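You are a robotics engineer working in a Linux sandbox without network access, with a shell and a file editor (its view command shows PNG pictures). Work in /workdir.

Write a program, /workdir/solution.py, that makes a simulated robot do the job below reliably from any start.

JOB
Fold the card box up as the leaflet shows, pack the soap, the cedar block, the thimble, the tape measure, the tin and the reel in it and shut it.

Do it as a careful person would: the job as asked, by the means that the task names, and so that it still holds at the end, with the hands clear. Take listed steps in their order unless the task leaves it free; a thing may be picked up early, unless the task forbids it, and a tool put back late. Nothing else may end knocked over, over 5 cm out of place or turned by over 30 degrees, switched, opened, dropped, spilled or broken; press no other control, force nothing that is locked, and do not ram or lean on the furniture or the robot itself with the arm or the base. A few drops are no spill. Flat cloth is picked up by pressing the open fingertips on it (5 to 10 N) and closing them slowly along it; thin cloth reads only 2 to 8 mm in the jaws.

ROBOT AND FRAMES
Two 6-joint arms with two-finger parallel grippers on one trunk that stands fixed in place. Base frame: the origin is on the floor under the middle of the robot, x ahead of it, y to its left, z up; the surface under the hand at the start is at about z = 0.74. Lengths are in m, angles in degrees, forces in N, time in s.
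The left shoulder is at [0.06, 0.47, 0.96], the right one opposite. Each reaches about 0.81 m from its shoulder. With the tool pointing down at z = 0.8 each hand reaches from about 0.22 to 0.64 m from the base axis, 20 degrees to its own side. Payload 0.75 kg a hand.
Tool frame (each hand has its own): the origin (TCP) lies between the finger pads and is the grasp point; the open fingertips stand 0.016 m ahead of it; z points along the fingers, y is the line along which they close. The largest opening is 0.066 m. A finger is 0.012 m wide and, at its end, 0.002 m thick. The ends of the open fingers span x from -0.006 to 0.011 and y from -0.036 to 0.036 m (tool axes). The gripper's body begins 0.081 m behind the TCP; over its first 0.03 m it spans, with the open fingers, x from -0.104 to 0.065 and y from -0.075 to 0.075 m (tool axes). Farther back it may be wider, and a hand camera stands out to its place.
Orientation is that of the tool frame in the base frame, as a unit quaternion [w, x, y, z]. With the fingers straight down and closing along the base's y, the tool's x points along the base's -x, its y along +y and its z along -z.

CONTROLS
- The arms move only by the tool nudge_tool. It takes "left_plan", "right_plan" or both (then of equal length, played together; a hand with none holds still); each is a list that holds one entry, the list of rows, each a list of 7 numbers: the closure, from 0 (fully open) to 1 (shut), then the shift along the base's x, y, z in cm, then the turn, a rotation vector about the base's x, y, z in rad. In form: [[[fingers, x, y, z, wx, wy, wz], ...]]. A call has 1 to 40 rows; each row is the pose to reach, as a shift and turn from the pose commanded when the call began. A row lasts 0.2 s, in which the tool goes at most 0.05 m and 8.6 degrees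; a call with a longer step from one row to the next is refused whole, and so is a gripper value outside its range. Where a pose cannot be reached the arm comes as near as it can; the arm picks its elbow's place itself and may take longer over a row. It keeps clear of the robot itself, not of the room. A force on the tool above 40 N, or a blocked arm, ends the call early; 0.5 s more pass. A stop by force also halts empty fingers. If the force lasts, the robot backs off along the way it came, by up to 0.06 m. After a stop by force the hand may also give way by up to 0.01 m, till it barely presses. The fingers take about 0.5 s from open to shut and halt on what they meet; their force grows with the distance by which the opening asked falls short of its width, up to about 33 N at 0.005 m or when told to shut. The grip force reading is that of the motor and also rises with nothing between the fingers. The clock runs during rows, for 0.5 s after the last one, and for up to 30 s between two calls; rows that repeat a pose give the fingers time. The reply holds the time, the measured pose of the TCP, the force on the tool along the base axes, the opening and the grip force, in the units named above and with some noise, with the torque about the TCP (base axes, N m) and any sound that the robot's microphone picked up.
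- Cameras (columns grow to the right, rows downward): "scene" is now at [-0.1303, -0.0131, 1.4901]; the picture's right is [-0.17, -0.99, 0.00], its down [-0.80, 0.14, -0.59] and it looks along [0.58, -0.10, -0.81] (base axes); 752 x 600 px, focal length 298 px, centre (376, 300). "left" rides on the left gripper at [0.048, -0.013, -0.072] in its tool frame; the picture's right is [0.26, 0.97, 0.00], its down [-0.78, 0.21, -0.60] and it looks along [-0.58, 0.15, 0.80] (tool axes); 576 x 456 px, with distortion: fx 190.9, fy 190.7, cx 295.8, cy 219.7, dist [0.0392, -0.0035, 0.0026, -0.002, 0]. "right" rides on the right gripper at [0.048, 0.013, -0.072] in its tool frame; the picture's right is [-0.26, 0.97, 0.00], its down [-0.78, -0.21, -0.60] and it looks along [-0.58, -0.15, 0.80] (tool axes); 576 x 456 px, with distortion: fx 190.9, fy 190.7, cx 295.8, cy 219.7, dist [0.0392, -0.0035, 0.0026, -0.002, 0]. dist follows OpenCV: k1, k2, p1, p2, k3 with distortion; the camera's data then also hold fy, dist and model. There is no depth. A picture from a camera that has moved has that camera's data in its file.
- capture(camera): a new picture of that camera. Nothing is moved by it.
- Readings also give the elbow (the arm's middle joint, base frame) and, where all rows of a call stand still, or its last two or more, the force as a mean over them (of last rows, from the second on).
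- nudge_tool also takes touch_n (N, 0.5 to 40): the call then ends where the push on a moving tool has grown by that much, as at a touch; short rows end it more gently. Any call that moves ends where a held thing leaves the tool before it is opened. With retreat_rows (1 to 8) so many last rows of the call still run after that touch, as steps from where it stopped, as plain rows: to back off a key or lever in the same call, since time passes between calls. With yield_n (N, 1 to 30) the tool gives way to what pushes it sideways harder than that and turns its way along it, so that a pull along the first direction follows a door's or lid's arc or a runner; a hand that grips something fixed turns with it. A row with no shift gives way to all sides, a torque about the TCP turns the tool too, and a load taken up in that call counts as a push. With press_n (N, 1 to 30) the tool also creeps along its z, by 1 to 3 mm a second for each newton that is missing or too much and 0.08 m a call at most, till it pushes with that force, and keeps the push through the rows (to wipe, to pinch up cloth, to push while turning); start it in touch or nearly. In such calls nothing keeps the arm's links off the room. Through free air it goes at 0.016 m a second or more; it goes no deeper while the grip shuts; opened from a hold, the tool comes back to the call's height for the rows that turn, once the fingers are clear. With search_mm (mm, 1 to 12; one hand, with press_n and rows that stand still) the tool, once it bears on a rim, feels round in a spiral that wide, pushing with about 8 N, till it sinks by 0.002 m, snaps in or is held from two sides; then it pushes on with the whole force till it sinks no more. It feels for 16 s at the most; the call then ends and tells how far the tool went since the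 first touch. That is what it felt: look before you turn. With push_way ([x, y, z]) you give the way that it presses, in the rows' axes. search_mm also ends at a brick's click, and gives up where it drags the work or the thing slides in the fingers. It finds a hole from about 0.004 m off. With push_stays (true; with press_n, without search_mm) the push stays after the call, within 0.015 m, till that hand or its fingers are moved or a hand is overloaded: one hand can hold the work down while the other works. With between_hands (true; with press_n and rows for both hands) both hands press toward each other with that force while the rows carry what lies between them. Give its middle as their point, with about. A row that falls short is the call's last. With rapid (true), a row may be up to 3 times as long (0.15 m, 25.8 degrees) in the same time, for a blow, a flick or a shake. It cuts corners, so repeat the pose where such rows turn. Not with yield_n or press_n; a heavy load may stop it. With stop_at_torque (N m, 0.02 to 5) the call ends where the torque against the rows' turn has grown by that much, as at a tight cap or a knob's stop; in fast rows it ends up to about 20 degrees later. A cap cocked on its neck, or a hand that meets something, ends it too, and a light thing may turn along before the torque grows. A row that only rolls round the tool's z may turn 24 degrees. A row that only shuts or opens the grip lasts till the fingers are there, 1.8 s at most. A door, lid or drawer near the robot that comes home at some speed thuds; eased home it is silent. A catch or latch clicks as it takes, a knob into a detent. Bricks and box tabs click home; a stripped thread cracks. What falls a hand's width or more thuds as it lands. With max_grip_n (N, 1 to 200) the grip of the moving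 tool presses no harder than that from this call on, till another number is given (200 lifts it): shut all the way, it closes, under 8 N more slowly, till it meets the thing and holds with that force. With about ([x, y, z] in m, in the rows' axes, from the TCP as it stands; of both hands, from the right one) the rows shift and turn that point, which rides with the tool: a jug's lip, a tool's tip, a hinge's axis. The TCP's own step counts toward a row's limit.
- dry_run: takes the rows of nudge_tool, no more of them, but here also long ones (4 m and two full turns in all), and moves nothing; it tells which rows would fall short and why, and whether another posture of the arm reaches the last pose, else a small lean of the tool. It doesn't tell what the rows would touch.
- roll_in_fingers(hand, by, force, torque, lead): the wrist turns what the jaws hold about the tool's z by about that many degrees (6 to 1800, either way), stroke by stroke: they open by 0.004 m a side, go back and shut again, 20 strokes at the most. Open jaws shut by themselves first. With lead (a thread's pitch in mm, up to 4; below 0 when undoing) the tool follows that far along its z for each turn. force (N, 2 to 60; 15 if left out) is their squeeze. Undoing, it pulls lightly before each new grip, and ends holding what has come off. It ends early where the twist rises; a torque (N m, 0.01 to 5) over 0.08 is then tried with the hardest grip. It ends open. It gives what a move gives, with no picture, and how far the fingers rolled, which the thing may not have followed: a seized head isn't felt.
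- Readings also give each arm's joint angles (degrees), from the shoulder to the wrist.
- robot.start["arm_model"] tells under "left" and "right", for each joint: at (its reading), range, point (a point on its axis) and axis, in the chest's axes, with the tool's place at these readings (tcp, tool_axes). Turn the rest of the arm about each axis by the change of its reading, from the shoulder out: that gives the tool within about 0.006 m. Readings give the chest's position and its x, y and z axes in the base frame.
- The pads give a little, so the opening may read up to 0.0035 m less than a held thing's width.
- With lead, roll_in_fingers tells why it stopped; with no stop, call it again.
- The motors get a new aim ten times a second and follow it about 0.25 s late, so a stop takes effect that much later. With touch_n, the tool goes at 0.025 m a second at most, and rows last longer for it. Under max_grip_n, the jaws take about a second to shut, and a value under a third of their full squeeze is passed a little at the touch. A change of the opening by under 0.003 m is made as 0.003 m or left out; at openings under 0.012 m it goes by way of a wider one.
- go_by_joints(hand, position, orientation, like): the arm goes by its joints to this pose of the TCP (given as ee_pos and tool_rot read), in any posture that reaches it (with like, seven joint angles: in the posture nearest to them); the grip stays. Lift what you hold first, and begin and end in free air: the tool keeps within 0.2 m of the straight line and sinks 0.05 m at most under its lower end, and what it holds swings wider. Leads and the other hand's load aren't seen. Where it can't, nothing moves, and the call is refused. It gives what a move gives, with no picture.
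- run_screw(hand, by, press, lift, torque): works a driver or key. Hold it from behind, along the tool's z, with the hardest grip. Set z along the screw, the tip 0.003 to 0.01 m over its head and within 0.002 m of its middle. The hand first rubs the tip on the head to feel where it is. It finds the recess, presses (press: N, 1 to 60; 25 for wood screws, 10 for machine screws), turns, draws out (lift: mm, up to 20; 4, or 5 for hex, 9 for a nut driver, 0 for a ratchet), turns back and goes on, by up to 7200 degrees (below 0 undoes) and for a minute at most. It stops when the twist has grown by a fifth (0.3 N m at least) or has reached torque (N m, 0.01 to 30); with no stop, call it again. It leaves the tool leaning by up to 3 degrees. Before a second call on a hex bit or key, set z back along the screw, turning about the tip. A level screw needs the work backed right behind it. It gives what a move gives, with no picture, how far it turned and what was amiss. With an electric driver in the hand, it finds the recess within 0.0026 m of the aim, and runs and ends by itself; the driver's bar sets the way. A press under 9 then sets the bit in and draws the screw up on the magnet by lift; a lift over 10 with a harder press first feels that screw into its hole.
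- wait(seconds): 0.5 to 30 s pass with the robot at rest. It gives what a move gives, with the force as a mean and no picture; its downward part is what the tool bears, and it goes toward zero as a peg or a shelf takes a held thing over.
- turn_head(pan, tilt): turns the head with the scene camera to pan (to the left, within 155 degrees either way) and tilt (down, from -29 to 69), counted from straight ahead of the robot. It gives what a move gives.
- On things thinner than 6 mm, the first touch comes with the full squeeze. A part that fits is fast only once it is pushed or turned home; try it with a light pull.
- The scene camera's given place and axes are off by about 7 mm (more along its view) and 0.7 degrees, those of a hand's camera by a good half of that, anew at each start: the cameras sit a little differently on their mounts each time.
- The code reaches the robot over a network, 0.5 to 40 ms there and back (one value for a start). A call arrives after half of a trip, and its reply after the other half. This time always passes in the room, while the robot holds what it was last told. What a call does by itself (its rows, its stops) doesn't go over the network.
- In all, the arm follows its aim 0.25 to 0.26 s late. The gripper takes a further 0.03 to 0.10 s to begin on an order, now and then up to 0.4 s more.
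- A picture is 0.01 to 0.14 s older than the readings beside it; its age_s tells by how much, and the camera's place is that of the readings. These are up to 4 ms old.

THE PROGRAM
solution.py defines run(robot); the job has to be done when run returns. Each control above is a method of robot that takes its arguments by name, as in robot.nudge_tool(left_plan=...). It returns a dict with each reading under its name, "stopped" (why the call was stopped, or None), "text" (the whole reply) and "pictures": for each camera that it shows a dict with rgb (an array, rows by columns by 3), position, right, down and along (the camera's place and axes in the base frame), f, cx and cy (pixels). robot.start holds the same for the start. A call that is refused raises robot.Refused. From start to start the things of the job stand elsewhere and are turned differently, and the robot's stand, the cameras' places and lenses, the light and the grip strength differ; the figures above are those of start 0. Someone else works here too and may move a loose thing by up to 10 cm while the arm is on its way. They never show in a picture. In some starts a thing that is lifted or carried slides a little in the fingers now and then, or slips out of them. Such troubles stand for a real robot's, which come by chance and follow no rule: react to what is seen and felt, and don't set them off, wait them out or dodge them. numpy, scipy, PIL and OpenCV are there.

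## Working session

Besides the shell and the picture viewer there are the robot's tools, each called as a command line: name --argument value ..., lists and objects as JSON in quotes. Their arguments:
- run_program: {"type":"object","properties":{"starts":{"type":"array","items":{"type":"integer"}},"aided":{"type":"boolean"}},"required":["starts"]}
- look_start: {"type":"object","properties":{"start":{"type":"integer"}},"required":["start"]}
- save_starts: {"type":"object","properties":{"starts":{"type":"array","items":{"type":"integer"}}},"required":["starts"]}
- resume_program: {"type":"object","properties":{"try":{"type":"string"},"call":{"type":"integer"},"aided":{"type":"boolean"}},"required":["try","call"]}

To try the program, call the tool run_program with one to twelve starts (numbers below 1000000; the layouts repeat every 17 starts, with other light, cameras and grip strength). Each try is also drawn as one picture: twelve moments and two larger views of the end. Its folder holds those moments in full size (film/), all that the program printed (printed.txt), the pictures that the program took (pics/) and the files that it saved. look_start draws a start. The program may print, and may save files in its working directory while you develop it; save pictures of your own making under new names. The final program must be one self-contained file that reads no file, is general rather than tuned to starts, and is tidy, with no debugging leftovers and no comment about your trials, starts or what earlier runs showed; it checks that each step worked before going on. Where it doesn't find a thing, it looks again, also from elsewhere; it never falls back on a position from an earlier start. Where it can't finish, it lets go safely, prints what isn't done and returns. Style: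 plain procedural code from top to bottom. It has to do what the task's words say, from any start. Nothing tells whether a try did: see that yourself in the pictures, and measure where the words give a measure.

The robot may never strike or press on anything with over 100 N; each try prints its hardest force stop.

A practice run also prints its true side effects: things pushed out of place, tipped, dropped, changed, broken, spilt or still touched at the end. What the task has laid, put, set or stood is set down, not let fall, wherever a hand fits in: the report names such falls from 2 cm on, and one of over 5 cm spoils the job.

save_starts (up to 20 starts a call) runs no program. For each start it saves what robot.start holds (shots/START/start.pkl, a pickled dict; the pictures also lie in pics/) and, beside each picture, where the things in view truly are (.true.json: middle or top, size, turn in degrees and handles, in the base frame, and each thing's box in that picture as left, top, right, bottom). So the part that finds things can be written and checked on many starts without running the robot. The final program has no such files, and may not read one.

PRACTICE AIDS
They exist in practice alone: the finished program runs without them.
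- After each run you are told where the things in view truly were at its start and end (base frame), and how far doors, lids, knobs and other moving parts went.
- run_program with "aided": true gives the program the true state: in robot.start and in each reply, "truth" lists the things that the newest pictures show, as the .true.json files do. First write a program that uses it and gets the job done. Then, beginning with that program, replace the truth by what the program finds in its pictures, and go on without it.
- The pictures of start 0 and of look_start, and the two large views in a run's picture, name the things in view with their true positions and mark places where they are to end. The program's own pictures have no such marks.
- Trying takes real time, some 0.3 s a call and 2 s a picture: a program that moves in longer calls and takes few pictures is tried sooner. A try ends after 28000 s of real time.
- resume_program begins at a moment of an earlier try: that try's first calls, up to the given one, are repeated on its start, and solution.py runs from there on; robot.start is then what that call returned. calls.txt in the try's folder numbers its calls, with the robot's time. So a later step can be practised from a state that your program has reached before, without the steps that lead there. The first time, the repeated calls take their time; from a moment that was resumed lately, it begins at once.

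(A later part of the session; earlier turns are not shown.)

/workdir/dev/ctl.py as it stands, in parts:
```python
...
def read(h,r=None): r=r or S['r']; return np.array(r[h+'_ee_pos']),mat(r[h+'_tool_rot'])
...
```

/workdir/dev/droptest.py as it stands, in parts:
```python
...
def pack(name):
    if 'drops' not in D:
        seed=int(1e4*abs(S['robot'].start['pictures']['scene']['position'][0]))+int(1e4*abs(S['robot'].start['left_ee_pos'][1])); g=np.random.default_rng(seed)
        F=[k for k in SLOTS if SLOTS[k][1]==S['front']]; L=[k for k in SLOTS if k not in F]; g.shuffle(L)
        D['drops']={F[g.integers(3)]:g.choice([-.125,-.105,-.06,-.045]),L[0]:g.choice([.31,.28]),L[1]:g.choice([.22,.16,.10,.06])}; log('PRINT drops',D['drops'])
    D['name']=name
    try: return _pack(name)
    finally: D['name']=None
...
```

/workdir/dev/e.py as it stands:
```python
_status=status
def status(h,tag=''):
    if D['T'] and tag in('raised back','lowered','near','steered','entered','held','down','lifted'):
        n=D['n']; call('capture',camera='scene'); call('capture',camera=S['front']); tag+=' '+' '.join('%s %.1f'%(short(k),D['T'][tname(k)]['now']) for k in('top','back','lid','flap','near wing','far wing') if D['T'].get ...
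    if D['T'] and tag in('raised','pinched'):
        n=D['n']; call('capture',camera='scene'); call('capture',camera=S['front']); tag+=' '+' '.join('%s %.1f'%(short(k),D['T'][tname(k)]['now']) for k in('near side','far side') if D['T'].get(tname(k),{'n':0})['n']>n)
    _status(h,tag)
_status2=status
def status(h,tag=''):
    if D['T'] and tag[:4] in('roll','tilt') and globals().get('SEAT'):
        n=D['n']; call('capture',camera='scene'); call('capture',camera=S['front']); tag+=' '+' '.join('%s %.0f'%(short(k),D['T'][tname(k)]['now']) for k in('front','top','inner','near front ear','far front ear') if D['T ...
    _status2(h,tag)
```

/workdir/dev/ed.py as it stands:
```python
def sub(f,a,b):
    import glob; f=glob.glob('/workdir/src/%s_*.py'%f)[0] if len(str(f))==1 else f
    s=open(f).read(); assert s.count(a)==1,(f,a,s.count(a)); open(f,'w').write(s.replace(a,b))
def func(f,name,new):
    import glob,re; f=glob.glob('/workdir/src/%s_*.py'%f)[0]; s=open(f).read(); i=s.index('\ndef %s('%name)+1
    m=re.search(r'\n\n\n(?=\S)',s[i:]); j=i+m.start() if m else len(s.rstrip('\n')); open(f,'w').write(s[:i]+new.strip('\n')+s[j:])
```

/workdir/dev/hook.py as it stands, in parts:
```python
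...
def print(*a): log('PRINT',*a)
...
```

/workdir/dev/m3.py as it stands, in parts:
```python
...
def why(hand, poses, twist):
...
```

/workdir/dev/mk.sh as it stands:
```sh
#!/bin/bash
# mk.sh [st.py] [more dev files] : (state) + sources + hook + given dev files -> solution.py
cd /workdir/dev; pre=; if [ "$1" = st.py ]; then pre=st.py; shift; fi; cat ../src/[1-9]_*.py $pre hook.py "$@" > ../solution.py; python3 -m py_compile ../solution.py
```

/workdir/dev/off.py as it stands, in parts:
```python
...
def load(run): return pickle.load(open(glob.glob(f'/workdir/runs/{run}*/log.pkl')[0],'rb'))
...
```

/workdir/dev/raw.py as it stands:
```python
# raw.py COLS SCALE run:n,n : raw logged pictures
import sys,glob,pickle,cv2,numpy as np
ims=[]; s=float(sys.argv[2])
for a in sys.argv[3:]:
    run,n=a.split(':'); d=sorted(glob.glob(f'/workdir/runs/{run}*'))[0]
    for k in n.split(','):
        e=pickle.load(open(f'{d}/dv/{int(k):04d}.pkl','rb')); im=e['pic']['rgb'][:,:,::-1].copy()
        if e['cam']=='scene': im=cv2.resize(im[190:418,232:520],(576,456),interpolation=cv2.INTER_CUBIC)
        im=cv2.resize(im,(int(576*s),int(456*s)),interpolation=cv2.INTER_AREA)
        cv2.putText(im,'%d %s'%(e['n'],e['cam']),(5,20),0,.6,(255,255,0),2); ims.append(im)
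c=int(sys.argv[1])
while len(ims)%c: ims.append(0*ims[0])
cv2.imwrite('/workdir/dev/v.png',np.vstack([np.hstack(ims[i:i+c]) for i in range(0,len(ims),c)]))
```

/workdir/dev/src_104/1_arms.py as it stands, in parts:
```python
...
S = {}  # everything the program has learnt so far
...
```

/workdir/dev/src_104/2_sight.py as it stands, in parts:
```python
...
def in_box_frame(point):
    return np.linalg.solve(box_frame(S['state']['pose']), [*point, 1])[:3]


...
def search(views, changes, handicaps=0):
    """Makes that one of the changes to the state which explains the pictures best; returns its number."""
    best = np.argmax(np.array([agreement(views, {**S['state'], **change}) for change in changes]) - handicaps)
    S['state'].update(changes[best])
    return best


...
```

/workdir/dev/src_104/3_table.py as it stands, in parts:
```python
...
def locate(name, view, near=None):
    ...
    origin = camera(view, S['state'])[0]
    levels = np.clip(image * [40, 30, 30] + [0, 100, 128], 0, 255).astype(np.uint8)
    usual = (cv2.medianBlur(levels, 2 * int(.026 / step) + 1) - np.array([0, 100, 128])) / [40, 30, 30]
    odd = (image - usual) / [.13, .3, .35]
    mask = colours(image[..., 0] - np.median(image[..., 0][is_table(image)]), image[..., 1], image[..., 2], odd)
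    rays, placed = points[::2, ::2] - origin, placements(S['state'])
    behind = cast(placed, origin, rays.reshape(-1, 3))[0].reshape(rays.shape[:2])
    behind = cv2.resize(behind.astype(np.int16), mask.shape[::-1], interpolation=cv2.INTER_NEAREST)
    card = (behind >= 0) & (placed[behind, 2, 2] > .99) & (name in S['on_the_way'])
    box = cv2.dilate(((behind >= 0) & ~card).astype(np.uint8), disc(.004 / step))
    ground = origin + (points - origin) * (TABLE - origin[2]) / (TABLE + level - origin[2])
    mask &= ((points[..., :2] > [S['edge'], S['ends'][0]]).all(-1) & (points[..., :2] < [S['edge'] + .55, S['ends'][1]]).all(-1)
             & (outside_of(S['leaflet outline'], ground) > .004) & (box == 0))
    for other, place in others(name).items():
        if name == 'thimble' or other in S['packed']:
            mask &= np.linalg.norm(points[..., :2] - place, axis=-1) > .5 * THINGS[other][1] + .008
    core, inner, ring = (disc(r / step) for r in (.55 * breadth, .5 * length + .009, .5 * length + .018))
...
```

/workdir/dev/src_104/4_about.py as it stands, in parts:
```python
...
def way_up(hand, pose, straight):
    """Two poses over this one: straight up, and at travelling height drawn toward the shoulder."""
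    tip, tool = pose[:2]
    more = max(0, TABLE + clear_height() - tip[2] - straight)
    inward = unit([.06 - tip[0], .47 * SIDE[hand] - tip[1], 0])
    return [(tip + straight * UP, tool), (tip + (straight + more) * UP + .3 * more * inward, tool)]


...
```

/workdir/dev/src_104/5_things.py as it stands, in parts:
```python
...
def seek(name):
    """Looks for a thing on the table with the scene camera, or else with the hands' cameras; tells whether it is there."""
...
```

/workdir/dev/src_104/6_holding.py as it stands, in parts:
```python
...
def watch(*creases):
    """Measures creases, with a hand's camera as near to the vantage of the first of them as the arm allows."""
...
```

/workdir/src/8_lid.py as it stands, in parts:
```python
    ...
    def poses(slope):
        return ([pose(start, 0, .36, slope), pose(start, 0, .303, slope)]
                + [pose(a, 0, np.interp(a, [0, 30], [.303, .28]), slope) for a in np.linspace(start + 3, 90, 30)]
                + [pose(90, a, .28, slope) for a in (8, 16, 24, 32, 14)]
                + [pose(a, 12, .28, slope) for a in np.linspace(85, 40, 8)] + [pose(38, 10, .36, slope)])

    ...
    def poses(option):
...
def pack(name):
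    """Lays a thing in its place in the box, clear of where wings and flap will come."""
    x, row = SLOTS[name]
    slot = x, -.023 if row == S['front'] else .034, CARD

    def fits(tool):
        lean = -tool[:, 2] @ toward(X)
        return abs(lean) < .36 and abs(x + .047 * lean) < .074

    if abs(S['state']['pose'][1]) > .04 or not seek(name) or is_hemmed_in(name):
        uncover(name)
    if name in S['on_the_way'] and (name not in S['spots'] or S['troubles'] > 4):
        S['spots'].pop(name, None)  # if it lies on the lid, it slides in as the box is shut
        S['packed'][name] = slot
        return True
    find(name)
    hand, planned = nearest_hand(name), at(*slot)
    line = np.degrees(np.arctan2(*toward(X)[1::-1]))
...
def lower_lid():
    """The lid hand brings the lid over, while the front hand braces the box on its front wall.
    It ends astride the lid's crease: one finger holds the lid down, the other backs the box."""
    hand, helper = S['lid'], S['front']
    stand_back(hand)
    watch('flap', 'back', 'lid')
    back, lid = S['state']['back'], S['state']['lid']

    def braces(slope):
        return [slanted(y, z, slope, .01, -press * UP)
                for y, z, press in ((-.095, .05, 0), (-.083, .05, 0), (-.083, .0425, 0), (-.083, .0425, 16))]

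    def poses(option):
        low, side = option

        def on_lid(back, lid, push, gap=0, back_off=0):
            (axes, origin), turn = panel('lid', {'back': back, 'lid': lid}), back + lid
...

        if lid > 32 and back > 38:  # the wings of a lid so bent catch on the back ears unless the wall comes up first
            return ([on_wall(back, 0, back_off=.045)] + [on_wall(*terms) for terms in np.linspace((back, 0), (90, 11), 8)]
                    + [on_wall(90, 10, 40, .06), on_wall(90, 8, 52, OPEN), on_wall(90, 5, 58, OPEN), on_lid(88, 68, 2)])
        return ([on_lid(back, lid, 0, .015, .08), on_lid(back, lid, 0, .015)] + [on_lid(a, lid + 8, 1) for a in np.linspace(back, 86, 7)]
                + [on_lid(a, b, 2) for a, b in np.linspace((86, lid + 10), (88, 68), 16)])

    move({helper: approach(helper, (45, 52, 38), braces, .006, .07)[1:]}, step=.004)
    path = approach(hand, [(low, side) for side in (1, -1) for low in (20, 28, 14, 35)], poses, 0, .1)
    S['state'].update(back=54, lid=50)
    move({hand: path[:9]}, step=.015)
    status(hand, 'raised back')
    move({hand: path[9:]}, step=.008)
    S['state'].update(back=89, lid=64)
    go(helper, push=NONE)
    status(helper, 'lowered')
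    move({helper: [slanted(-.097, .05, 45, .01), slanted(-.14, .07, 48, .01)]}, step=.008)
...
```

```bash
cd /workdir && f(){ echo "== $1"; awk -v a=$2 -v b=$3 '$1>=a && $1<=b' runs/105_start$1/log.txt | grep -v "^[0-9]* [0-9]*s    ! " | cut -c1-150; }; f 18 615 639; f 27 561 587; f 33 627 660; f 26 835 954; f 21 765 852;  f 21 934 950
```

```text
== 18
615 1052s PRINT pack tin: TEST DROP at -0.060 -> [ 0.039 -0.032  0.012] tilt 180
623 1062s look l 0.97 0.397 -0.001 -0.7 err -5 -0 -0.7 | 
625 1064s locate tape measure scene [   0.531   -0.478 -145.451] err [-9.8  2.6]   
625 1064s locate thimble scene [ 0.287 -0.401 63.033] err [-6.4  4.6]   
628 1068s locate tin left [ 0.355  0.029 73.504] err [-4.1 -2.7]   TILT
635 1079s look l 0.91 0.397 0.001 -1.0 err -4 1 -1.0 | 
637 1082s    put tin l tip [ 59.5 -23.5   7.7] err [ 0.5 -0.5 -1.3] F [0. 0. 0.] w 0.0409 f 9.4
639 1086s MARK pack tin
== 27
561 945s PRINT pack reel: TEST DROP at -0.045 -> [ 0.037 -0.052  0.018] tilt 90
569 953s look l 0.97 0.402 -0.002 0.2 err -1 1 0.2 | 
571 955s locate reel scene [   0.372    0.052 -177.16 ] err [7.7 3.4]   TILT
571 955s locate tin scene [   0.418    0.396 -144.226] err [-7.  -3.7]   
571 955s locate cedar block scene [ 0.337 -0.476 59.371] err [ 7.5 -1.6] 1  
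574 960s locate reel left [   0.364    0.043 -166.598] err [-0.2 -6.3]   TILT
580 972s look l 0.98 0.402 -0.002 0.4 err -1 1 0.4 | back 16(22)
585 978s    put reel l tip [  9.6 -24.8   7.2] err [ 0.6 -1.8 -1.8] F [ 1. -2.  1.] w 0.0236 f 8.4
587 981s MARK pack reel
== 33
627 1026s PRINT pack reel: TEST DROP at -0.060 -> [ 0.014 -0.054  0.015] tilt 0
635 1035s look l 0.97 0.399 -0.003 -0.0 err -4 -1 -0.0 | 
637 1037s locate thimble scene [ 0.541 -0.4   59.692] err [-7.5  3.5]   
640 1041s locate reel left [  0.327   0.019 100.764] err [-58.8 -33.8]   
644 1046s locate reel left [  0.377   0.051 175.811] err [-9.2 -2.2]   
648 1051s locate reel left [ 0.324  0.019 93.396] err [-62.4 -33.7]   
652 1056s locate reel left [  0.379   0.05  167.879] err [-6.6 -2.9]   
652 1056s PRINT pack reel: the reel is not seen twice at one place
660 1068s look l 0.96 0.399 -0.003 -0.1 err -4 -1 -0.1 | 
660 1068s MARK pack reel
== 26
835 1333s PRINT pack thimble: TEST DROP at 0.160 -> [0.085 0.048 0.011] tilt 96
842 1340s look l 0.97 0.445 0.001 -0.0 err 1 -7 -1.0 | 
844 1342s locate thimble scene None  [0.362, -0.047, 0.751] TILT
846 1344s locate thimble left None  [0.362, -0.047, 0.751] TILT
848 1345s locate thimble left None  [0.362, -0.047, 0.751] TILT
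850 1347s locate thimble left None  [0.362, -0.047, 0.751] TILT
852 1348s locate thimble left None  [0.362, -0.047, 0.751] TILT
854 1350s locate thimble left None  [0.362, -0.047, 0.751] TILT
857 1353s locate thimble right None  [0.362, -0.047, 0.751] TILT
859 1354s locate thimble right None  [0.362, -0.047, 0.751] TILT
861 1356s locate thimble right None  [0.362, -0.047, 0.751] TILT
863 1357s locate thimble right None  [0.362, -0.047, 0.751] TILT
865 1358s locate thimble right None  [0.362, -0.047, 0.751] TILT
866 1360s    chose clamp 40
870 1366s look l 0.88 0.445 -0.001 0.5 err 1 -9 -0.5 | 
879 1377s look l 0.95 0.446 0.178 -0.9 err 4 -12 -0.9 | 
885 1386s locate thimble scene None  [0.367, 0.135, 0.751] TILT
886 1386s locate thimble scene [  0.5    0.53 131.74] err [133.2 395.4]   TILT
889 1390s locate thimble left None  [0.367, 0.135, 0.751] TILT
889 1390s PRINT pack thimble: the thimble is not where it was seen
897 1399s look l 0.96 0.447 0.180 -0.8 err 5 -9 -0.8 | 
899 1401s locate thimble scene [  0.5     0.53  124.564] err [133.4 394.7]   TILT
902 1404s locate thimble left None  [0.367, 0.135, 0.751] TILT
906 1411s PRINT pack thimble: the thimble is not in the fingers
914 1419s look l 0.96 0.447 0.180 -0.7 err 5 -9 -0.7 | 
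916 1422s locate thimble scene None  [0.367, 0.135, 0.751] TILT
918 1423s locate thimble left None  [0.367, 0.135, 0.751] TILT
920 1425s locate thimble left None  [0.367, 0.135, 0.751] TILT
922 1426s locate thimble left None  [0.367, 0.135, 0.751] TILT
924 1427s locate thimble left None  [0.368, 0.134, 0.751] TILT
926 1429s locate thimble left None  [0.368, 0.134, 0.751] TILT
929 1432s locate thimble right None  [0.368, 0.134, 0.751] TILT
931 1434s locate thimble right None  [0.368, 0.134, 0.751] TILT
933 1435s locate thimble right None  [0.368, 0.134, 0.751] TILT
935 1436s locate thimble right None  [0.368, 0.134, 0.751] TILT
937 1438s locate thimble right None  [0.368, 0.134, 0.751] TILT
938 1440s    chose clamp 35
942 1445s look l 0.92 0.446 0.178 -0.3 err 4 -11 -0.3 | 
948 1454s look l 0.94 0.447 0.000 0.2 err 2 -10 -0.8 tilt 1 | 
954 1464s locate thimble scene None  [0.371, -0.046, 0.754] TILT
954 1464s MARK pack thimble
== 21
765 1233s PRINT pack tape measure: TEST DROP at 0.220 -> [0.047 0.186 0.019] tilt 7
770 1241s look l 0.65 0.400 0.006 -1.2 err 4 -1 -1.2 | 
772 1244s locate tape measure scene None  [0.347, -0.181, 0.759] TILT
774 1246s locate tape measure left None  [0.347, -0.181, 0.759] TILT
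776 1247s locate tape measure left None  [0.347, -0.181, 0.759] TILT
778 1248s locate tape measure left None  [0.347, -0.181, 0.759] TILT
780 1250s locate tape measure left None  [0.347, -0.181, 0.759] TILT
782 1252s locate tape measure left None  [0.347, -0.181, 0.759] TILT
785 1255s locate tape measure right None  [0.347, -0.181, 0.759] TILT
787 1256s locate tape measure right None  [0.347, -0.181, 0.759] TILT
789 1258s locate tape measure right None  [0.347, -0.181, 0.759] TILT
791 1259s locate tape measure right None  [0.347, -0.181, 0.759] TILT
793 1261s locate tape measure right None  [0.347, -0.181, 0.759] TILT
794 1263s    chose clamp 40
798 1268s look l 0.69 0.400 0.005 -0.9 err 4 -2 -0.9 | back 21(0)
804 1278s look l 0.63 0.401 0.178 0.2 err 5 -4 0.2 | back 21(0)
810 1288s locate tape measure scene None  [0.353, -0.008, 0.759] TILT
811 1288s locate tape measure scene None  [0.353, -0.008, 0.759] TILT
813 1291s locate tape measure left None  [0.353, -0.008, 0.759] TILT
815 1292s locate tape measure left None  [0.353, -0.008, 0.759] TILT
817 1294s locate tape measure left None  [0.353, -0.008, 0.759] TILT
819 1295s locate tape measure left None  [0.353, -0.008, 0.759] TILT
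821 1297s locate tape measure left None  [0.353, -0.008, 0.759] TILT
824 1300s locate tape measure right None  [0.353, -0.008, 0.759] TILT
826 1302s locate tape measure right None  [0.353, -0.008, 0.759] TILT
828 1303s locate tape measure right None  [0.353, -0.008, 0.759] TILT
830 1304s locate tape measure right None  [0.353, -0.008, 0.759] TILT
832 1306s locate tape measure right None  [0.353, -0.008, 0.759] TILT
833 1308s    chose clamp 35
837 1313s look l 0.69 0.404 0.179 0.2 err 5 -2 -0.8 | back 21(-0)
846 1325s look l 0.66 0.403 -0.001 0.4 err 3 -3 -0.6 | back 21(-0)
852 1336s locate tape measure scene None  [0.353, -0.188, 0.759] TILT
852 1336s MARK pack tape measure
== 21
934 1463s MARK pack thimble
939 1469s look l 0.97 0.405 -0.001 0.5 err 4 -2 -0.5 | back 0(0) lid 8? flap 62?
939 1469s    chose lower_lid 45
943 1474s look l 0.99 0.404 0.000 0.6 err 3 -1 -0.4 | 
946 1478s PRINT shut lid: the right hand finds no way to reach its work
```

```bash
cd /workdir && cat dev/m3.py | head -40; cat dev/rs.py; ls runs/105_start21/dv | tail -32 | tr '\n' ' '; python3 dev/raw.py 3 .7 105_start21:938,939,943 2>&1 | tail -1
```

```text
exec(open('/workdir/dev/sim.py').read())
def why(hand, poses, twist):
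    path=[np.array([0,0,0,twist,0,0])]
    for i,(tip,tool,*_) in enumerate(poses):
        q=inverse(hand,tip,tool,path[-1])
        if q is None: return 'reach@%d'%i
        q,(x,y,z)=q-S['state'][hand],(tip+BODY@tool.T).T
        for j in range(6):
            if q[j]<LIMITS[j,0]+.07 or q[j]>LIMITS[j,1]-.07: return 'lim%d@%d'%(j,i)
        if abs(q[4])<.22: return 'sing@%d'%i
        if len(path)>1 and (np.abs(q-path[-1]).max()>2 or q[4]*path[-1][4]<0): return 'flip@%d'%i
        if q[2]<.38: return 'straight@%d'%i
        if z.min()<TABLE+.004: return 'table@%d'%i
        if np.any((x<.195)&(z<.85)): return 'platform@%d(%.3f)'%(i,x[z<.85].min())
        if outside_of(S['leaflet outline'], np.column_stack([x - .2 * (z - TABLE), y])).min() < .005: return 'leaflet@%d'%i
        path.append(q)
    return 'ok'
if __name__=='__main__':
  LAY=pickle.load(open('/workdir/dev/lay.pkl','rb'))
  for st,(pose,front,edge,leaf) in LAY.items(): print(st,np.round(pose,3),front,round(edge,3),round(leaf,3))
  for end,x,edge in (('near',.448,.2),('near',.48,.32),('far',.352,.2),('far',.37,.32)):
    setup([x,.06,0],'left',edge,edge+.42); lifter='right'; out=ENDS[end]*X
    for tilt in (20,30,35,42,50):
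        path=([under_side(lifter, end, tilt, 0, radius, push) for radius, push in ((.0555, -UP), (.0445, -4 * out))]
                + [pushing_side(lifter, end, tilt, angle) for angle in range(3, 64, 4)]
                + [under_side(lifter, end, tilt, 20, .06, NONE)])
        P=way_up(lifter,path[0],.05)[::-1]+path+way_up(lifter,path[-1],.04)[:1]
        print(end,x,tilt,[why(lifter,P,t) for t in (0,np.pi)])
import sys,glob,pickle,base64
run=glob.glob(f'/workdir/runs/{sys.argv[1]}*')[0]; M=pickle.load(open(run+'/marks.pkl','rb')); b=M[sys.argv[2]]
open('/workdir/dev/st.py','w').write('STATE=%r\n'%base64.b64encode(b)); print(run.split('/')[-1],pickle.loads(b)[1],list(M))
0953.pkl 0954.pkl 0957.pkl 0958.pkl 0961.pkl 0962.pkl 0975.pkl 0976.pkl 0979.pkl 0980.pkl 0983.pkl 0984.pkl 0994.pkl 0995.pkl 0998.pkl 0999.pkl 1002.pkl 1003.pkl 1013.pkl 1014.pkl 1017.pkl 1018.pkl 1021.pkl 1022.pkl 1032.pkl 1033.pkl 1036.pkl 1037.pkl 1040.pkl 1041.pkl 1051.pkl 1052.pkl 
```

View /workdir/dev/v.png

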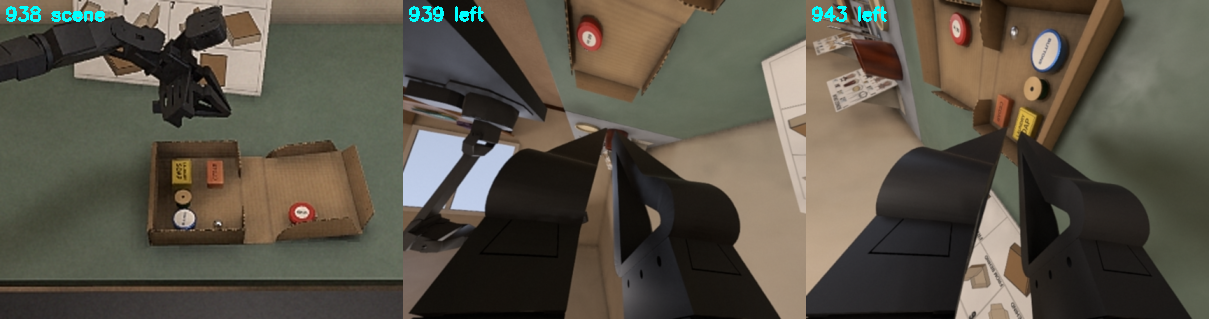

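```bash
cd /workdir && cat > dev/flat.py <<'E'
import pickle,glob,re
src=''.join(open(f).read() for f in sorted(glob.glob('/workdir/src/[1-9]_*.py')))
exec(src)
exec(re.search(r'def why.*?return .ok.\n',open('/workdir/dev/m3.py').read(),re.S).group(0))
e=pickle.load(open('/workdir/runs/105_start21/dv/0943.pkl','rb')); S.update(e['S']); S['reply']=e['r']
class Done(Exception): pass
def approach(hand,options,poses,gap=0,straight=.05):
    if hand==S['front']: return [0,0]
    for o in [(l,s) for s in (1,-1) for l in (14,20,28,35,40,45)]:
        path=poses(o); P=way_up(hand,path[0],straight)[::-1]+path+way_up(hand,path[-1],.04)[:1]
        print(' ',o,[why(hand,P,t) for t in (0,np.pi)], np.round(in_box_frame(path[1][0]),3))
    raise Done
stand_back=watch=move=lambda *a,**k:None
for b,l in((0,8),(0,14),(8,14)):
    S['state'].update(back=b,lid=l); print(b,l)
    try: lower_lid()
    except Done: pass
E
python3 dev/flat.py
```

```text
0 8
  (14, 1) ['table@2', 'table@2'] [-0.     0.266  0.002]
  (20, 1) ['table@2', 'table@2'] [-0.     0.266  0.002]
  (28, 1) ['table@2', 'table@2'] [0.    0.266 0.002]
  (35, 1) ['table@2', 'table@2'] [-0.     0.266  0.002]
  (40, 1) ['ok', 'lim5@15'] [-0.     0.266  0.002]
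  (45, 1) ['ok', 'lim5@15'] [0.    0.267 0.002]
  (14, -1) ['table@2', 'table@2'] [-0.     0.266  0.002]
  (20, -1) ['table@2', 'table@2'] [-0.     0.266  0.002]
  (28, -1) ['table@2', 'table@2'] [0.    0.266 0.002]
  (35, -1) ['table@2', 'table@2'] [-0.     0.266  0.002]
  (40, -1) ['lim5@15', 'ok'] [-0.     0.266  0.002]
  (45, -1) ['lim5@15', 'ok'] [0.    0.267 0.002]
0 14
  (14, 1) ['table@2', 'table@2'] [0.    0.265 0.016]
  (20, 1) ['table@2', 'table@2'] [0.    0.265 0.016]
  (28, 1) ['table@2', 'table@2'] [-0.     0.265  0.016]
  (35, 1) ['ok', 'lim5@13'] [0.    0.265 0.016]
  (40, 1) ['ok', 'lim5@13'] [-0.     0.266  0.016]
  (45, 1) ['ok', 'lim5@13'] [-0.     0.266  0.016]
  (14, -1) ['table@2', 'table@2'] [0.    0.265 0.016]
  (20, -1) ['table@2', 'table@2'] [0.    0.265 0.016]
  (28, -1) ['table@2', 'table@2'] [-0.     0.265  0.016]
  (35, -1) ['lim5@13', 'ok'] [0.    0.265 0.016]
  (40, -1) ['lim5@13', 'ok'] [-0.     0.266  0.016]
  (45, -1) ['lim5@13', 'ok'] [-0.     0.266  0.016]
8 14
  (14, 1) ['table@2', 'table@2'] [-0.     0.263  0.035]
  (20, 1) ['table@2', 'table@2'] [0.    0.264 0.035]
  (28, 1) ['ok', 'lim5@13'] [-0.     0.264  0.036]
  (35, 1) ['ok', 'lim5@13'] [-0.     0.265  0.036]
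  (40, 1) ['ok', 'lim5@13'] [-0.     0.266  0.037]
  (45, 1) ['ok', 'lim5@13'] [0.    0.266 0.037]
  (14, -1) ['table@2', 'table@2'] [-0.     0.263  0.035]
  (20, -1) ['table@2', 'table@2'] [0.    0.264 0.035]
  (28, -1) ['lim5@13', 'ok'] [-0.     0.264  0.036]
  (35, -1) ['lim5@13', 'ok'] [-0.     0.265  0.036]
  (40, -1) ['lim5@13', 'ok'] [-0.     0.266  0.037]
  (45, -1) ['lim5@13', 'ok'] [0.    0.266 0.037]
```

```bash
cd /workdir && python3 - <<'E'
exec(open('dev/ed.py').read())
sub(8,"for low in (20, 28, 14, 35)]","for low in (20, 28, 14, 35, 40)]")
sub(8,"""    back, lid = S['state']['back'], S['state']['lid']

    def braces""","""    back, lid = S['state']['back'], max(S['state']['lid'], 8 - S['state']['back'])

    def braces""")
sub(8,"""    if abs(S['state']['pose'][1]) > .04 or not seek(name)""","""    if (name in S['on_the_way'] and name not in S['spots']) or S['state']['back'] < 10:  # the lid sinks under what lies on it
        watch('flap', 'back', 'lid')
    if abs(S['state']['pose'][1]) > .04 or not seek(name)""")
sub(3,"placed[behind, 2, 2] > .99","placed[behind, 2, 2] > .975")
E
sed -e "s/D\['drops'\]={.*}; log/D['drops']={L[0]:g.uniform(.17,.26),L[1]:g.uniform(.12,.24)}; log/" -e "s/g.shuffle(L)/g.shuffle(L); L.sort(key=lambda k:k=='thimble')/" dev/droptest.py > dev/droplid.py; grep -n "drops'\]=" dev/droplid.py | cut -c1-200; python3 dev/m_all.py 1 2>&1 | grep -E '^[0-9]' | cut -c1-30 | tr '\n' ';'; dev/mk.sh e.py droplid.py
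```

```text
7:        D['drops']={L[0]:g.uniform(.17,.26),L[1]:g.uniform(.12,.24)}; log('PRINT drops',D['drops'])
0 ok 1131 s 501 calls 4 0 cpu ;1 ok 1139 s 500 calls 4 0 cpu ;2 ok 1146 s 508 calls 4 0 cpu ;3 ok 1165 s 523 calls 6 0 cpu ;4 ok 1169 s 524 calls 5 0 cpu ;5 ok 1155 s 512 calls 4 0 cpu ;6 ok 1113 s 490 calls 3 0 cpu ;7 ok 1149 s 513 calls 5 0 cpu ;8 ok 1112 s 491 calls 3 0 cpu ;9 ok 1153 s 512 calls 4 0 cpu ;10 ok 1120 s 492 calls 2 0 cpu;11 ok 1149 s 510 calls 4 1 cpu;12 ok 1143 s 512 calls 4 0 cpu;13 ok 1142 s 503 calls 3 1 cpu;14 ok 1114 s 491 calls 3 0 cpu;15 ok 1118 s 491 calls 3 0 cpu;16 ok 1138 s 501 calls 4 0 cpu;
```

run_program --starts '[21,23,25,28,29,31]' --aided true

```text
start 21: the program ran to its end; ended at 1256 s after 803 calls; force stops 0; side effects: care cedar was dropped, not set down; cedar block was let fall 11 cm into its place; picture: runs/106_start21/film.png
truly, at the start (base frame, m): card box middle [0.477, 0.011, 0.741], turned 175.0 degrees; soap middle [0.321, 0.267, 0.75], turned -178.0 degrees; card box inside top [0.477, 0.01, 0.743], turned 175.0 degrees; cedar block middle [0.607, -0.363, 0.749], turned 130.0 degrees; thimble middle [0.281, -0.293, 0.751], turned -144.0 degrees; tape measure middle [0.32, -0.374, 0.748], turned -85.0 degrees; tin middle [0.627, 0.255, 0.749], turned -8.0 degrees; reel middle [0.524, 0.27, 0.752], turned 6.0 degrees; card box right front ear middle [0.366, 0.128, 0.741], turned to -0.0 degrees (shut 90.0, open 0.0); card box right side middle [0.357, 0.021, 0.741], turned to 0.0 degrees (shut 90.0, open 0.0); card box right lid wing middle [0.35, -0.188, 0.741], turned to 0.0 degrees (shut 90.0, open 0.0); card box right back ear middle [0.349, -0.084, 0.741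], turned to 0.0 degrees (shut 90.0, open 0.0); card box front wall middle [0.486, 0.117, 0.741], turned to -0.0 degrees (shut 90.0, open 0.0); card box wall top middle [0.488, 0.144, 0.741], turned to -0.0 degrees (shut 90.0, open 0.0); card box inner wall middle [0.49, 0.171, 0.741], turned to 0.0 degrees (shut 90.0, open 0.0); card box lid middle [0.461, -0.194, 0.741], turned to 0.0 degrees (shut 90.0, open 0.0)
truly, at the end (base frame, m): card box middle [0.398, 0.181, 0.741], turned 180.0 degrees; soap middle [0.452, 0.207, 0.753], turned 180.0 degrees; card box inside top [0.398, 0.179, 0.743], turned 180.0 degrees; cedar block middle [0.494, 0.084, 0.758], turned 11.0 degrees; thimble middle [0.287, -0.448, 0.751], turned -144.0 degrees; tape measure middle [0.32, -0.374, 0.748], turned -85.0 degrees; tin middle [0.343, 0.202, 0.752], turned -8.0 degrees; reel middle [0.388, 0.206, 0.755], turned 8.0 degrees; card box left back ear middle [0.468, 0.101, 0.766], turned to 86.9 degrees (shut 90.0, open 0.0); card box left lid wing middle [0.488, -0.006, 0.812], turned to 97.3 degrees (shut 90.0, open 0.0); card box left side middle [0.495, 0.181, 0.766], turned to 88.7 degrees (shut 90.0, open 0.0); card box back wall middle [0.398, 0.076, 0.749], turned to 18.2 degrees (shut 90.0, open 0.0); card box lid middle [0.398, -0.013, 0.795], turned to 11.6 degrees (shut 90.0, open 0.0); card box lid flap middle [0.398, -0.079, 0.852], turned to 61.3 degrees (shut 90.0, open 0.0); card box left front ear middle [0.466, 0.259, 0.766], turned to 89.6 degrees (shut 90.0, open 0.0); card box right back ear middle [0.328, 0.101, 0.766], turned to 87.1 degrees (shut 90.0, open 0.0)
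truly, parts that move: card box right front ear turns from 90 (shut) to 0 (open) degrees: -0 at the start, -0 to 148.4 on the way, 89.6 at the end; card box right side turns from 90 (shut) to 0 (open) degrees: 0 at the start, 0 to 131.8 on the way, 89.2 at the end; card box right lid wing turns from 90 (shut) to 0 (open) degrees: 0 at the start, -0.1 to 164.9 on the way, 96.1 at the end; card box right back ear turns from 90 (shut) to 0 (open) degrees: 0 at the start, 0 to 146.3 on the way, 87.1 at the end; card box front wall turns from 90 (shut) to 0 (open) degrees: -0 at the start, -0 to 91.5 on the way, 89.5 at the end; card box wall top turns from 90 (shut) to 0 (open) degrees: -0 at the start, -0.6 to 97.4 on the way, 79.7 at the end; card box inner wall turns from 90 (shut) to 0 (open) degrees: 0 at the start, 0 to 108.7 on the way, 99.3 at the end; card box lid turns from 90 (shut) to 0 (open) degrees: 0 at the start, -1 to 29.4 on the way, 11.6 at the end

start 23: the program ran to its end; ended at 1169 s after 722 calls; force stops 0; side effects: none; picture: runs/106_start23/film.png
truly, at the start (base frame, m): card box middle [0.452, -0.073, 0.741], turned 12.0 degrees; soap middle [0.428, 0.318, 0.75], turned 37.0 degrees; card box inside top [0.452, -0.071, 0.743], turned 12.0 degrees; cedar block middle [0.617, -0.493, 0.749], turned -94.0 degrees; thimble middle [0.487, -0.321, 0.751], turned 158.0 degrees; tape measure middle [0.703, -0.363, 0.748], turned 53.0 degrees; tin middle [0.392, 0.415, 0.749], turned 146.0 degrees; reel middle [0.343, 0.308, 0.752], turned -77.0 degrees; card box left lid wing middle [0.301, 0.109, 0.741], turned to 0.0 degrees (shut 90.0, open 0.0); card box lid middle [0.41, 0.129, 0.741], turned to 0.0 degrees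 (shut 90.0, open 0.0); card box lid flap middle [0.391, 0.223, 0.741], turned to 0.0 degrees (shut 90.0, open 0.0); card box left side middle [0.334, -0.098, 0.741], turned to 0.0 degrees (shut 90.0, open 0.0); card box left back ear middle [0.313, 0.005, 0.741], turned to 0.0 degrees (shut 90.0, open 0.0); card box back wall middle [0.431, 0.03, 0.741], turned to -0.0 degrees (shut 90.0, open 0.0); card box left front ear middle [0.356, -0.203, 0.741], turned to -0.0 degrees (shut 90.0, open 0.0); card box right lid wing middle [0.518, 0.154, 0.741], turned to 0.0 degrees (shut 90.0, open 0.0)
truly, at the end (base frame, m): card box middle [0.407, 0.002, 0.741], turned -1.0 degrees; soap middle [0.384, -0.479, 0.75], turned 150.0 degrees; card box inside top [0.407, 0.004, 0.743], turned -1.0 degrees; cedar block middle [0.617, -0.493, 0.749], turned -94.0 degrees; thimble middle [0.487, -0.398, 0.751], turned 158.0 degrees; tape measure middle [0.703, -0.363, 0.748], turned 53.0 degrees; tin middle [0.392, 0.415, 0.749], turned 146.0 degrees; reel middle [0.336, 0.482, 0.752], turned -78.0 degrees; card box lid flap middle [0.411, 0.285, 0.803], turned to 60.3 degrees (shut 90.0, open 0.0); card box left lid wing middle [0.321, 0.205, 0.784], turned to 98.0 degrees (shut 90.0, open 0.0); card box lid middle [0.41, 0.205, 0.765], turned to 8.6 degrees (shut 90.0, open 0.0)
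truly, parts that move: card box left lid wing turns from 90 (shut) to 0 (open) degrees: 0 at the start, 0 to 166.6 on the way, 98 at the end; card box lid turns from 90 (shut) to 0 (open) degrees: 0 at the start, -0.4 to 29.2 on the way, 8.6 at the end; card box lid flap turns from 90 (shut) to 0 (open) degrees: 0 at the start, -28.9 to 103.9 on the way, 60.3 at the end; card box left side turns from 90 (shut) to 0 (open) degrees: 0 at the start, 0 to 132.1 on the way, 89.4 at the end; card box left back ear turns from 90 (shut) to 0 (open) degrees: 0 at the start, 0 to 148.8 on the way, 88.1 at the end; card box back wall turns from 90 (shut) to 0 (open) degrees: -0 at the start, -0.3 to 45.7 on the way, 5.7 at the end; card box left front ear turns from 90 (shut) to 0 (open) degrees: -0 at the start, -0 to 146.3 on the way, 89.6 at the end; card box right lid wing turns from 90 (shut) to 0 (open) degrees: 0 at the start, -0.1 to 166.4 on the way, 96.1 at the end

start 25: the program ran to its end; ended at 1719 s after 1195 calls; force stops 0; side effects: care cedar was dropped, not set down; care tape was dropped, not set down; cedar block was let fall 13 cm into its place; picture: runs/106_start25/film.png
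truly, at the start (base frame, m): card box middle [0.485, 0.01, 0.741], turned 166.0 degrees; soap middle [0.415, 0.371, 0.75], turned 84.0 degrees; card box inside top [0.485, 0.008, 0.743], turned 166.0 degrees; cedar block middle [0.584, -0.458, 0.749], turned -83.0 degrees; thimble middle [0.526, -0.419, 0.751], turned 63.0 degrees; tape measure middle [0.623, -0.27, 0.748], turned 33.0 degrees; tin middle [0.345, 0.281, 0.749], turned 76.0 degrees; reel middle [0.516, 0.268, 0.752], turned 68.0 degrees; card box right lid wing middle [0.328, -0.167, 0.741], turned to 0.0 degrees (shut 90.0, open 0.0); card box right back ear middle [0.343, -0.063, 0.741], turned to 0.0 degrees (shut 90.0, open 0.0); card box lid middle [0.436, -0.19, 0.741], turned to 0.0 degrees (shut 90.0, open 0.0); card box back wall middle [0.46, -0.093, 0.741], turned to -0.0 degrees (shut 90.0, open 0.0); card box lid flap middle [0.413, -0.284, 0.741], turned to 0.0 degrees (shut 90.0, open 0.0); card box right side middle [0.368, 0.039, 0.741], turned to 0.0 degrees (shut 90.0, open 0.0); card box right front ear middle [0.394, 0.143, 0.741], turned to -0.0 degrees (shut 90.0, open 0.0); card box left lid wing middle [0.542, -0.22, 0.741], turned to 0.0 degrees (shut 90.0, open 0.0)
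truly, at the end (base frame, m): card box middle [0.408, 0.021, 0.741], turned -175.0 degrees; soap middle [0.465, 0.081, 0.753], turned 5.0 degrees; card box inside top [0.408, 0.019, 0.743], turned -175.0 degrees; cedar block middle [0.45, -0.048, 0.758], turned 5.0 degrees; thimble middle [0.339, 0.037, 0.754], turned 73.0 degrees; tape measure middle [0.412, 0.07, 0.751], turned -30.0 degrees; tin middle [0.337, 0.066, 0.752], turned 66.0 degrees; reel middle [0.371, 0.075, 0.755], turned 77.0 degrees
truly, parts that move: card box right lid wing turns from 90 (shut) to 0 (open) degrees: 0 at the start, 0 to 160.3 on the way, 96.1 at the end; card box right back ear turns from 90 (shut) to 0 (open) degrees: 0 at the start, 0 to 170.7 on the way, 170.7 at the end; card box lid turns from 90 (shut) to 0 (open) degrees: 0 at the start, -0.4 to 127.7 on the way, 81.2 at the end; card box back wall turns from 90 (shut) to 0 (open) degrees: -0 at the start, -1.3 to 90.5 on the way, 29.4 at the end; card box lid flap turns from 90 (shut) to 0 (open) degrees: 0 at the start, -23.5 to 106.3 on the way, 61.8 at the end; card box right side turns from 90 (shut) to 0 (open) degrees: 0 at the start, 0 to 132.9 on the way, 89.5 at the end; card box right front ear turns from 90 (shut) to 0 (open) degrees: -0 at the start, -0 to 147 on the way, 89.6 at the end; card box left lid wing turns from 90 (shut) to 0 (open) degrees: 0 at the start, 0 to 172 on the way, 101.5 at the end

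start 28: the program ran to its end; ended at 1945 s after 1352 calls; force stops 0; side effects: none; picture: runs/106_start28/film.png
truly, at the start (base frame, m): card box middle [0.443, -0.026, 0.741], turned -3.0 degrees; soap middle [0.574, 0.424, 0.75], turned 90.0 degrees; card box inside top [0.443, -0.025, 0.743], turned -3.0 degrees; cedar block middle [0.349, -0.341, 0.749], turned 111.0 degrees; thimble middle [0.63, -0.059, 0.751], turned -50.0 degrees; tape measure middle [0.63, -0.293, 0.748], turned -177.0 degrees; tin middle [0.736, 0.34, 0.749], turned 35.0 degrees; reel middle [0.529, 0.333, 0.752], turned -7.0 degrees; card box left lid wing middle [0.345, 0.189, 0.741], turned to 0.0 degrees (shut 90.0, open 0.0); card box left back ear middle [0.329, 0.086, 0.741], turned to 0.0 degrees (shut 90.0, open 0.0); card box left front ear middle [0.316, -0.126, 0.741], turned to -0.0 degrees (shut 90.0, open 0.0); card box wall top middle [0.435, -0.159, 0.741], turned to -0.0 degrees (shut 90.0, open 0.0); card box front wall middle [0.436, -0.132, 0.741], turned to -0.0 degrees (shut 90.0, open 0.0); card box inner wall middle [0.433, -0.186, 0.741], turned to 0.0 degrees (shut 90.0, open 0.0); card box lid middle [0.455, 0.18, 0.741], turned to 0.0 degrees (shut 90.0, open 0.0); card box left side middle [0.322, -0.019, 0.741], turned to 0.0 degrees (shut 90.0, open 0.0)
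truly, at the end (base frame, m): card box middle [0.399, -0.005, 0.741], turned 3.0 degrees
truly, parts that move: card box left lid wing turns from 90 (shut) to 0 (open) degrees: 0 at the start, 0 to 164.7 on the way, 96.2 at the end; card box left back ear turns from 90 (shut) to 0 (open) degrees: 0 at the start, 0 to 144.2 on the way, 89.2 at the end; card box left front ear turns from 90 (shut) to 0 (open) degrees: -0 at the start, -0 to 141.7 on the way, 89.6 at the end; card box wall top turns from 90 (shut) to 0 (open) degrees: -0 at the start, -0 to 98.8 on the way, 89.4 at the end; card box front wall turns from 90 (shut) to 0 (open) degrees: -0 at the start, -0 to 91.4 on the way, 89.4 at the end; card box inner wall turns from 90 (shut) to 0 (open) degrees: 0 at the start, -1.7 to 108.2 on the way, 89.8 at the end; card box lid turns from 90 (shut) to 0 (open) degrees: 0 at the start, -0.4 to 81.9 on the way, 81.5 at the end; card box left side turns from 90 (shut) to 0 (open) degrees: 0 at the start, 0 to 131.3 on the way, 89.6 at the end

start 29: the program ran to its end; ended at 1425 s after 914 calls; force stops 0; side effects: care tape was dropped, not set down; tape measure was let fall 10 cm into its place; picture: runs/106_start29/film.png
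truly, at the start (base frame, m): card box middle [0.418, 0.077, 0.741], turned 178.0 degrees; soap middle [0.365, 0.345, 0.75], turned -33.0 degrees; card box inside top [0.418, 0.076, 0.743], turned 178.0 degrees; cedar block middle [0.568, -0.324, 0.749], turned -159.0 degrees; thimble middle [0.623, -0.189, 0.751], turned -9.0 degrees; tape measure middle [0.492, -0.322, 0.748], turned -178.0 degrees; tin middle [0.344, 0.424, 0.749], turned -173.0 degrees; reel middle [0.628, 0.406, 0.752], turned 113.0 degrees; card box right back ear middle [0.295, -0.024, 0.741], turned to 0.0 degrees (shut 90.0, open 0.0); card box right lid wing middle [0.302, -0.129, 0.741], turned to 0.0 degrees (shut 90.0, open 0.0); card box right front ear middle [0.301, 0.188, 0.741], turned to -0.0 degrees (shut 90.0, open 0.0); card box back wall middle [0.415, -0.028, 0.741], turned to -0.0 degrees (shut 90.0, open 0.0); card box lid middle [0.412, -0.129, 0.741], turned to 0.0 degrees (shut 90.0, open 0.0); card box right side middle [0.298, 0.081, 0.741], turned to 0.0 degrees (shut 90.0, open 0.0); card box front wall middle [0.421, 0.183, 0.741], turned to -0.0 degrees (shut 90.0, open 0.0); card box wall top middle [0.422, 0.21, 0.741], turned to -0.0 degrees (shut 90.0, open 0.0)
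truly, at the end (base frame, m): card box middle [0.401, -0.003, 0.741], turned -179.0 degrees; drum head middle [0.418, -0.755, 0.749], turned -90.0 degrees
truly, parts that move: card box right back ear turns from 90 (shut) to 0 (open) degrees: 0 at the start, 0 to 146.1 on the way, 90 at the end; card box right lid wing turns from 90 (shut) to 0 (open) degrees: 0 at the start, 0 to 165.4 on the way, 96.5 at the end; card box right front ear turns from 90 (shut) to 0 (open) degrees: -0 at the start, -0 to 146.5 on the way, 89.6 at the end; card box back wall turns from 90 (shut) to 0 (open) degrees: -0 at the start, -0.2 to 90.5 on the way, 87.6 at the end; card box lid turns from 90 (shut) to 0 (open) degrees: 0 at the start, -0.5 to 94.9 on the way, 94.9 at the end; card box right side turns from 90 (shut) to 0 (open) degrees: 0 at the start, 0 to 132.2 on the way, 89.7 at the end; card box front wall turns from 90 (shut) to 0 (open) degrees: -0 at the start, -0 to 91.4 on the way, 89.4 at the end; card box wall top turns from 90 (shut) to 0 (open) degrees: -0 at the start, -0 to 98.4 on the way, 85 at the end

start 31: the program ran to its end; ended at 1362 s after 908 calls; force stops 0; side effects: none; picture: runs/106_start31/film.png
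truly, at the start (base frame, m): card box middle [0.381, 0.02, 0.741], turned -167.0 degrees; soap middle [0.444, 0.382, 0.75], turned -126.0 degrees; card box inside top [0.381, 0.019, 0.743], turned -167.0 degrees; cedar block middle [0.314, -0.427, 0.749], turned 46.0 degrees; thimble middle [0.347, -0.339, 0.751], turned -49.0 degrees; tape measure middle [0.453, -0.45, 0.748], turned -145.0 degrees; tin middle [0.594, 0.351, 0.749], turned -44.0 degrees; reel middle [0.377, 0.327, 0.752], turned -73.0 degrees; card box right back ear middle [0.288, -0.11, 0.741], turned to 0.0 degrees (shut 90.0, open 0.0); card box right lid wing middle [0.321, -0.209, 0.741], turned to 0.0 degrees (shut 90.0, open 0.0); card box back wall middle [0.405, -0.083, 0.741], turned to -0.0 degrees (shut 90.0, open 0.0); card box lid middle [0.428, -0.18, 0.741], turned to 0.0 degrees (shut 90.0, open 0.0); card box right side middle [0.263, -0.007, 0.741], turned to 0.0 degrees (shut 90.0, open 0.0); card box lid flap middle [0.45, -0.274, 0.741], turned to 0.0 degrees (shut 90.0, open 0.0); card box wall top middle [0.35, 0.15, 0.741], turned to -0.0 degrees (shut 90.0, open 0.0); card box inner wall middle [0.344, 0.176, 0.741], turned to 0.0 degrees (shut 90.0, open 0.0)
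truly, at the end (base frame, m): card box middle [0.4, 0.012, 0.741], turned 180.0 degrees
truly, parts that move: card box right back ear turns from 90 (shut) to 0 (open) degrees: 0 at the start, 0 to 146.1 on the way, 90 at the end; card box right lid wing turns from 90 (shut) to 0 (open) degrees: 0 at the start, 0 to 164.1 on the way, 98.2 at the end; card box back wall turns from 90 (shut) to 0 (open) degrees: -0 at the start, -1.4 to 90.5 on the way, 87.6 at the end; card box lid turns from 90 (shut) to 0 (open) degrees: 0 at the start, -0.4 to 94.9 on the way, 94.9 at the end; card box right side turns from 90 (shut) to 0 (open) degrees: 0 at the start, 0 to 132.8 on the way, 89.7 at the end; card box lid flap turns from 90 (shut) to 0 (open) degrees: 0 at the start, -22 to 104.4 on the way, 84.8 at the end; card box wall top turns from 90 (shut) to 0 (open) degrees: -0 at the start, -0 to 97.1 on the way, 88.6 at the end; card box inner wall turns from 90 (shut) to 0 (open) degrees: 0 at the start, -2 to 108.7 on the way, 90.6 at the end
```

```bash
cd /workdir; for s in 21 23 25 28 29 31; do echo "== $s"; awk '/MARK place_box/{p=1} p' runs/106_start$s/log.txt | grep -E "PRINT|MARK" | cut -c1-125 | uniq -f 2; done
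```

```text
== 21
659 1064s MARK place_box
659 1064s PRINT drops {'tape measure': 0.19736453530407178, 'cedar block': 0.12230557198014404}
676 1090s MARK pack soap
693 1117s MARK pack reel
714 1147s MARK pack tin
727 1170s PRINT pack cedar block: TEST DROP at 0.122 -> [-0.093  0.095  0.018] tilt 18
760 1215s PRINT pack cedar block: the left hand cannot reach [0.516 0.086 0.876]
767 1222s PRINT pack cedar block: the left hand cannot reach [0.519 0.083 0.87 ]
774 1228s PRINT pack cedar block: the left hand cannot reach [0.519 0.084 0.862]
781 1235s PRINT pack cedar block: the left hand cannot reach [0.518 0.085 0.865]
789 1243s PRINT pack cedar block: the left hand cannot reach [0.518 0.085 0.877]
796 1249s PRINT pack cedar block: the left hand cannot reach [0.517 0.085 0.885]
796 1249s PRINT Not done: "pack cedar block" and the steps after it.  Packed: soap, reel, tin.
803 1256s PRINT The hands are not back at rest: the left hand cannot reach [0.518 0.084 0.865]
== 23
548 906s MARK place_box
548 906s PRINT drops {'reel': 0.2108060363247072, 'soap': 0.18331041838859619}
559 926s PRINT pack soap: TEST DROP at 0.183 -> [-0.063  0.178  0.02 ] tilt 8
614 1000s PRINT pack soap: the box has moved
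629 1026s PRINT pack soap: stopped in row 13 (right hand): the held thing left the tool; the commanded pose is now the measur
721 1166s PRINT Not done: "pack soap" and the steps after it.  Packed: nothing.
== 25
585 937s MARK place_box
585 937s PRINT drops {'tape measure': 0.1736837278877653, 'cedar block': 0.14343268225169203}
600 961s MARK pack soap
618 987s MARK pack reel
631 1009s MARK pack tin
644 1034s PRINT pack cedar block: TEST DROP at 0.143 -> [-0.068  0.087  0.022] tilt 107
743 1141s MARK pack cedar block
755 1161s PRINT pack tape measure: TEST DROP at 0.174 -> [0.001 0.127 0.018] tilt 11
856 1263s MARK pack tape measure
877 1294s MARK pack thimble
909 1330s PRINT shut lid: the box has moved
937 1375s PRINT shut lid: the box is not as expected
992 1443s PRINT shut lid: the flap does not go in
1110 1598s PRINT shut lid: the box has moved
1194 1715s PRINT Not done: "shut lid" and the steps after it.  Packed: soap, reel, tin, cedar block, tape measure, thimble.
== 28
632 998s MARK place_box
632 998s PRINT drops {'soap': 0.17654184185327274, 'tin': 0.201097415164405}
647 1021s PRINT pack soap: TEST DROP at 0.177 -> [-0.123  0.197  0.029] tilt 90
755 1166s MARK pack soap
774 1194s MARK pack reel
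781 1206s PRINT pack tin: the tin is not in the fingers
819 1267s PRINT pack tin: TEST DROP at 0.201 -> [-0.014  0.099  0.016] tilt 171
892 1373s MARK pack tin
911 1403s MARK pack cedar block
928 1430s MARK pack tape measure
946 1456s MARK pack thimble
997 1512s PRINT shut lid: the flap does not go in
1351 1939s PRINT Not done: "shut lid" and the steps after it.  Packed: soap, reel, tin, cedar block, tape measure, thimble.
== 29
569 944s MARK place_box
569 944s PRINT drops {'cedar block': 0.19779305157581345, 'tape measure': 0.12300725846440702}
586 970s MARK pack soap
601 996s MARK pack reel
619 1022s MARK pack tin
633 1045s PRINT pack cedar block: TEST DROP at 0.198 -> [-0.15   0.179  0.009] tilt 180
730 1183s MARK pack cedar block
741 1204s PRINT pack tape measure: TEST DROP at 0.123 -> [-0.006  0.09   0.015] tilt 11
829 1301s MARK pack tape measure
846 1329s MARK pack thimble
913 1421s MARK shut_lid
913 1421s PRINT The box is shut, but this slipped and was not seen in it: tape measure.
== 31
583 919s MARK place_box
583 919s PRINT drops {'cedar block': 0.21995349473620457, 'tape measure': 0.12013567897572737}
600 944s MARK pack soap
614 967s MARK pack reel
633 994s MARK pack tin
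645 1013s PRINT pack cedar block: TEST DROP at 0.220 -> [0.03  0.135 0.022] tilt 16
703 1075s PRINT pack cedar block: the cedar block is not where it was seen
772 1172s MARK pack cedar block
788 1199s PRINT pack tape measure: TEST DROP at 0.120 -> [-0.002  0.114  0.013] tilt 3
814 1231s MARK pack tape measure
815 1231s PRINT pack thimble: go_by_joints refused: it found no way there; nothing moved
842 1265s MARK pack thimble
907 1357s MARK shut_lid
907 1357s PRINT The box is folded, packed and shut.
```

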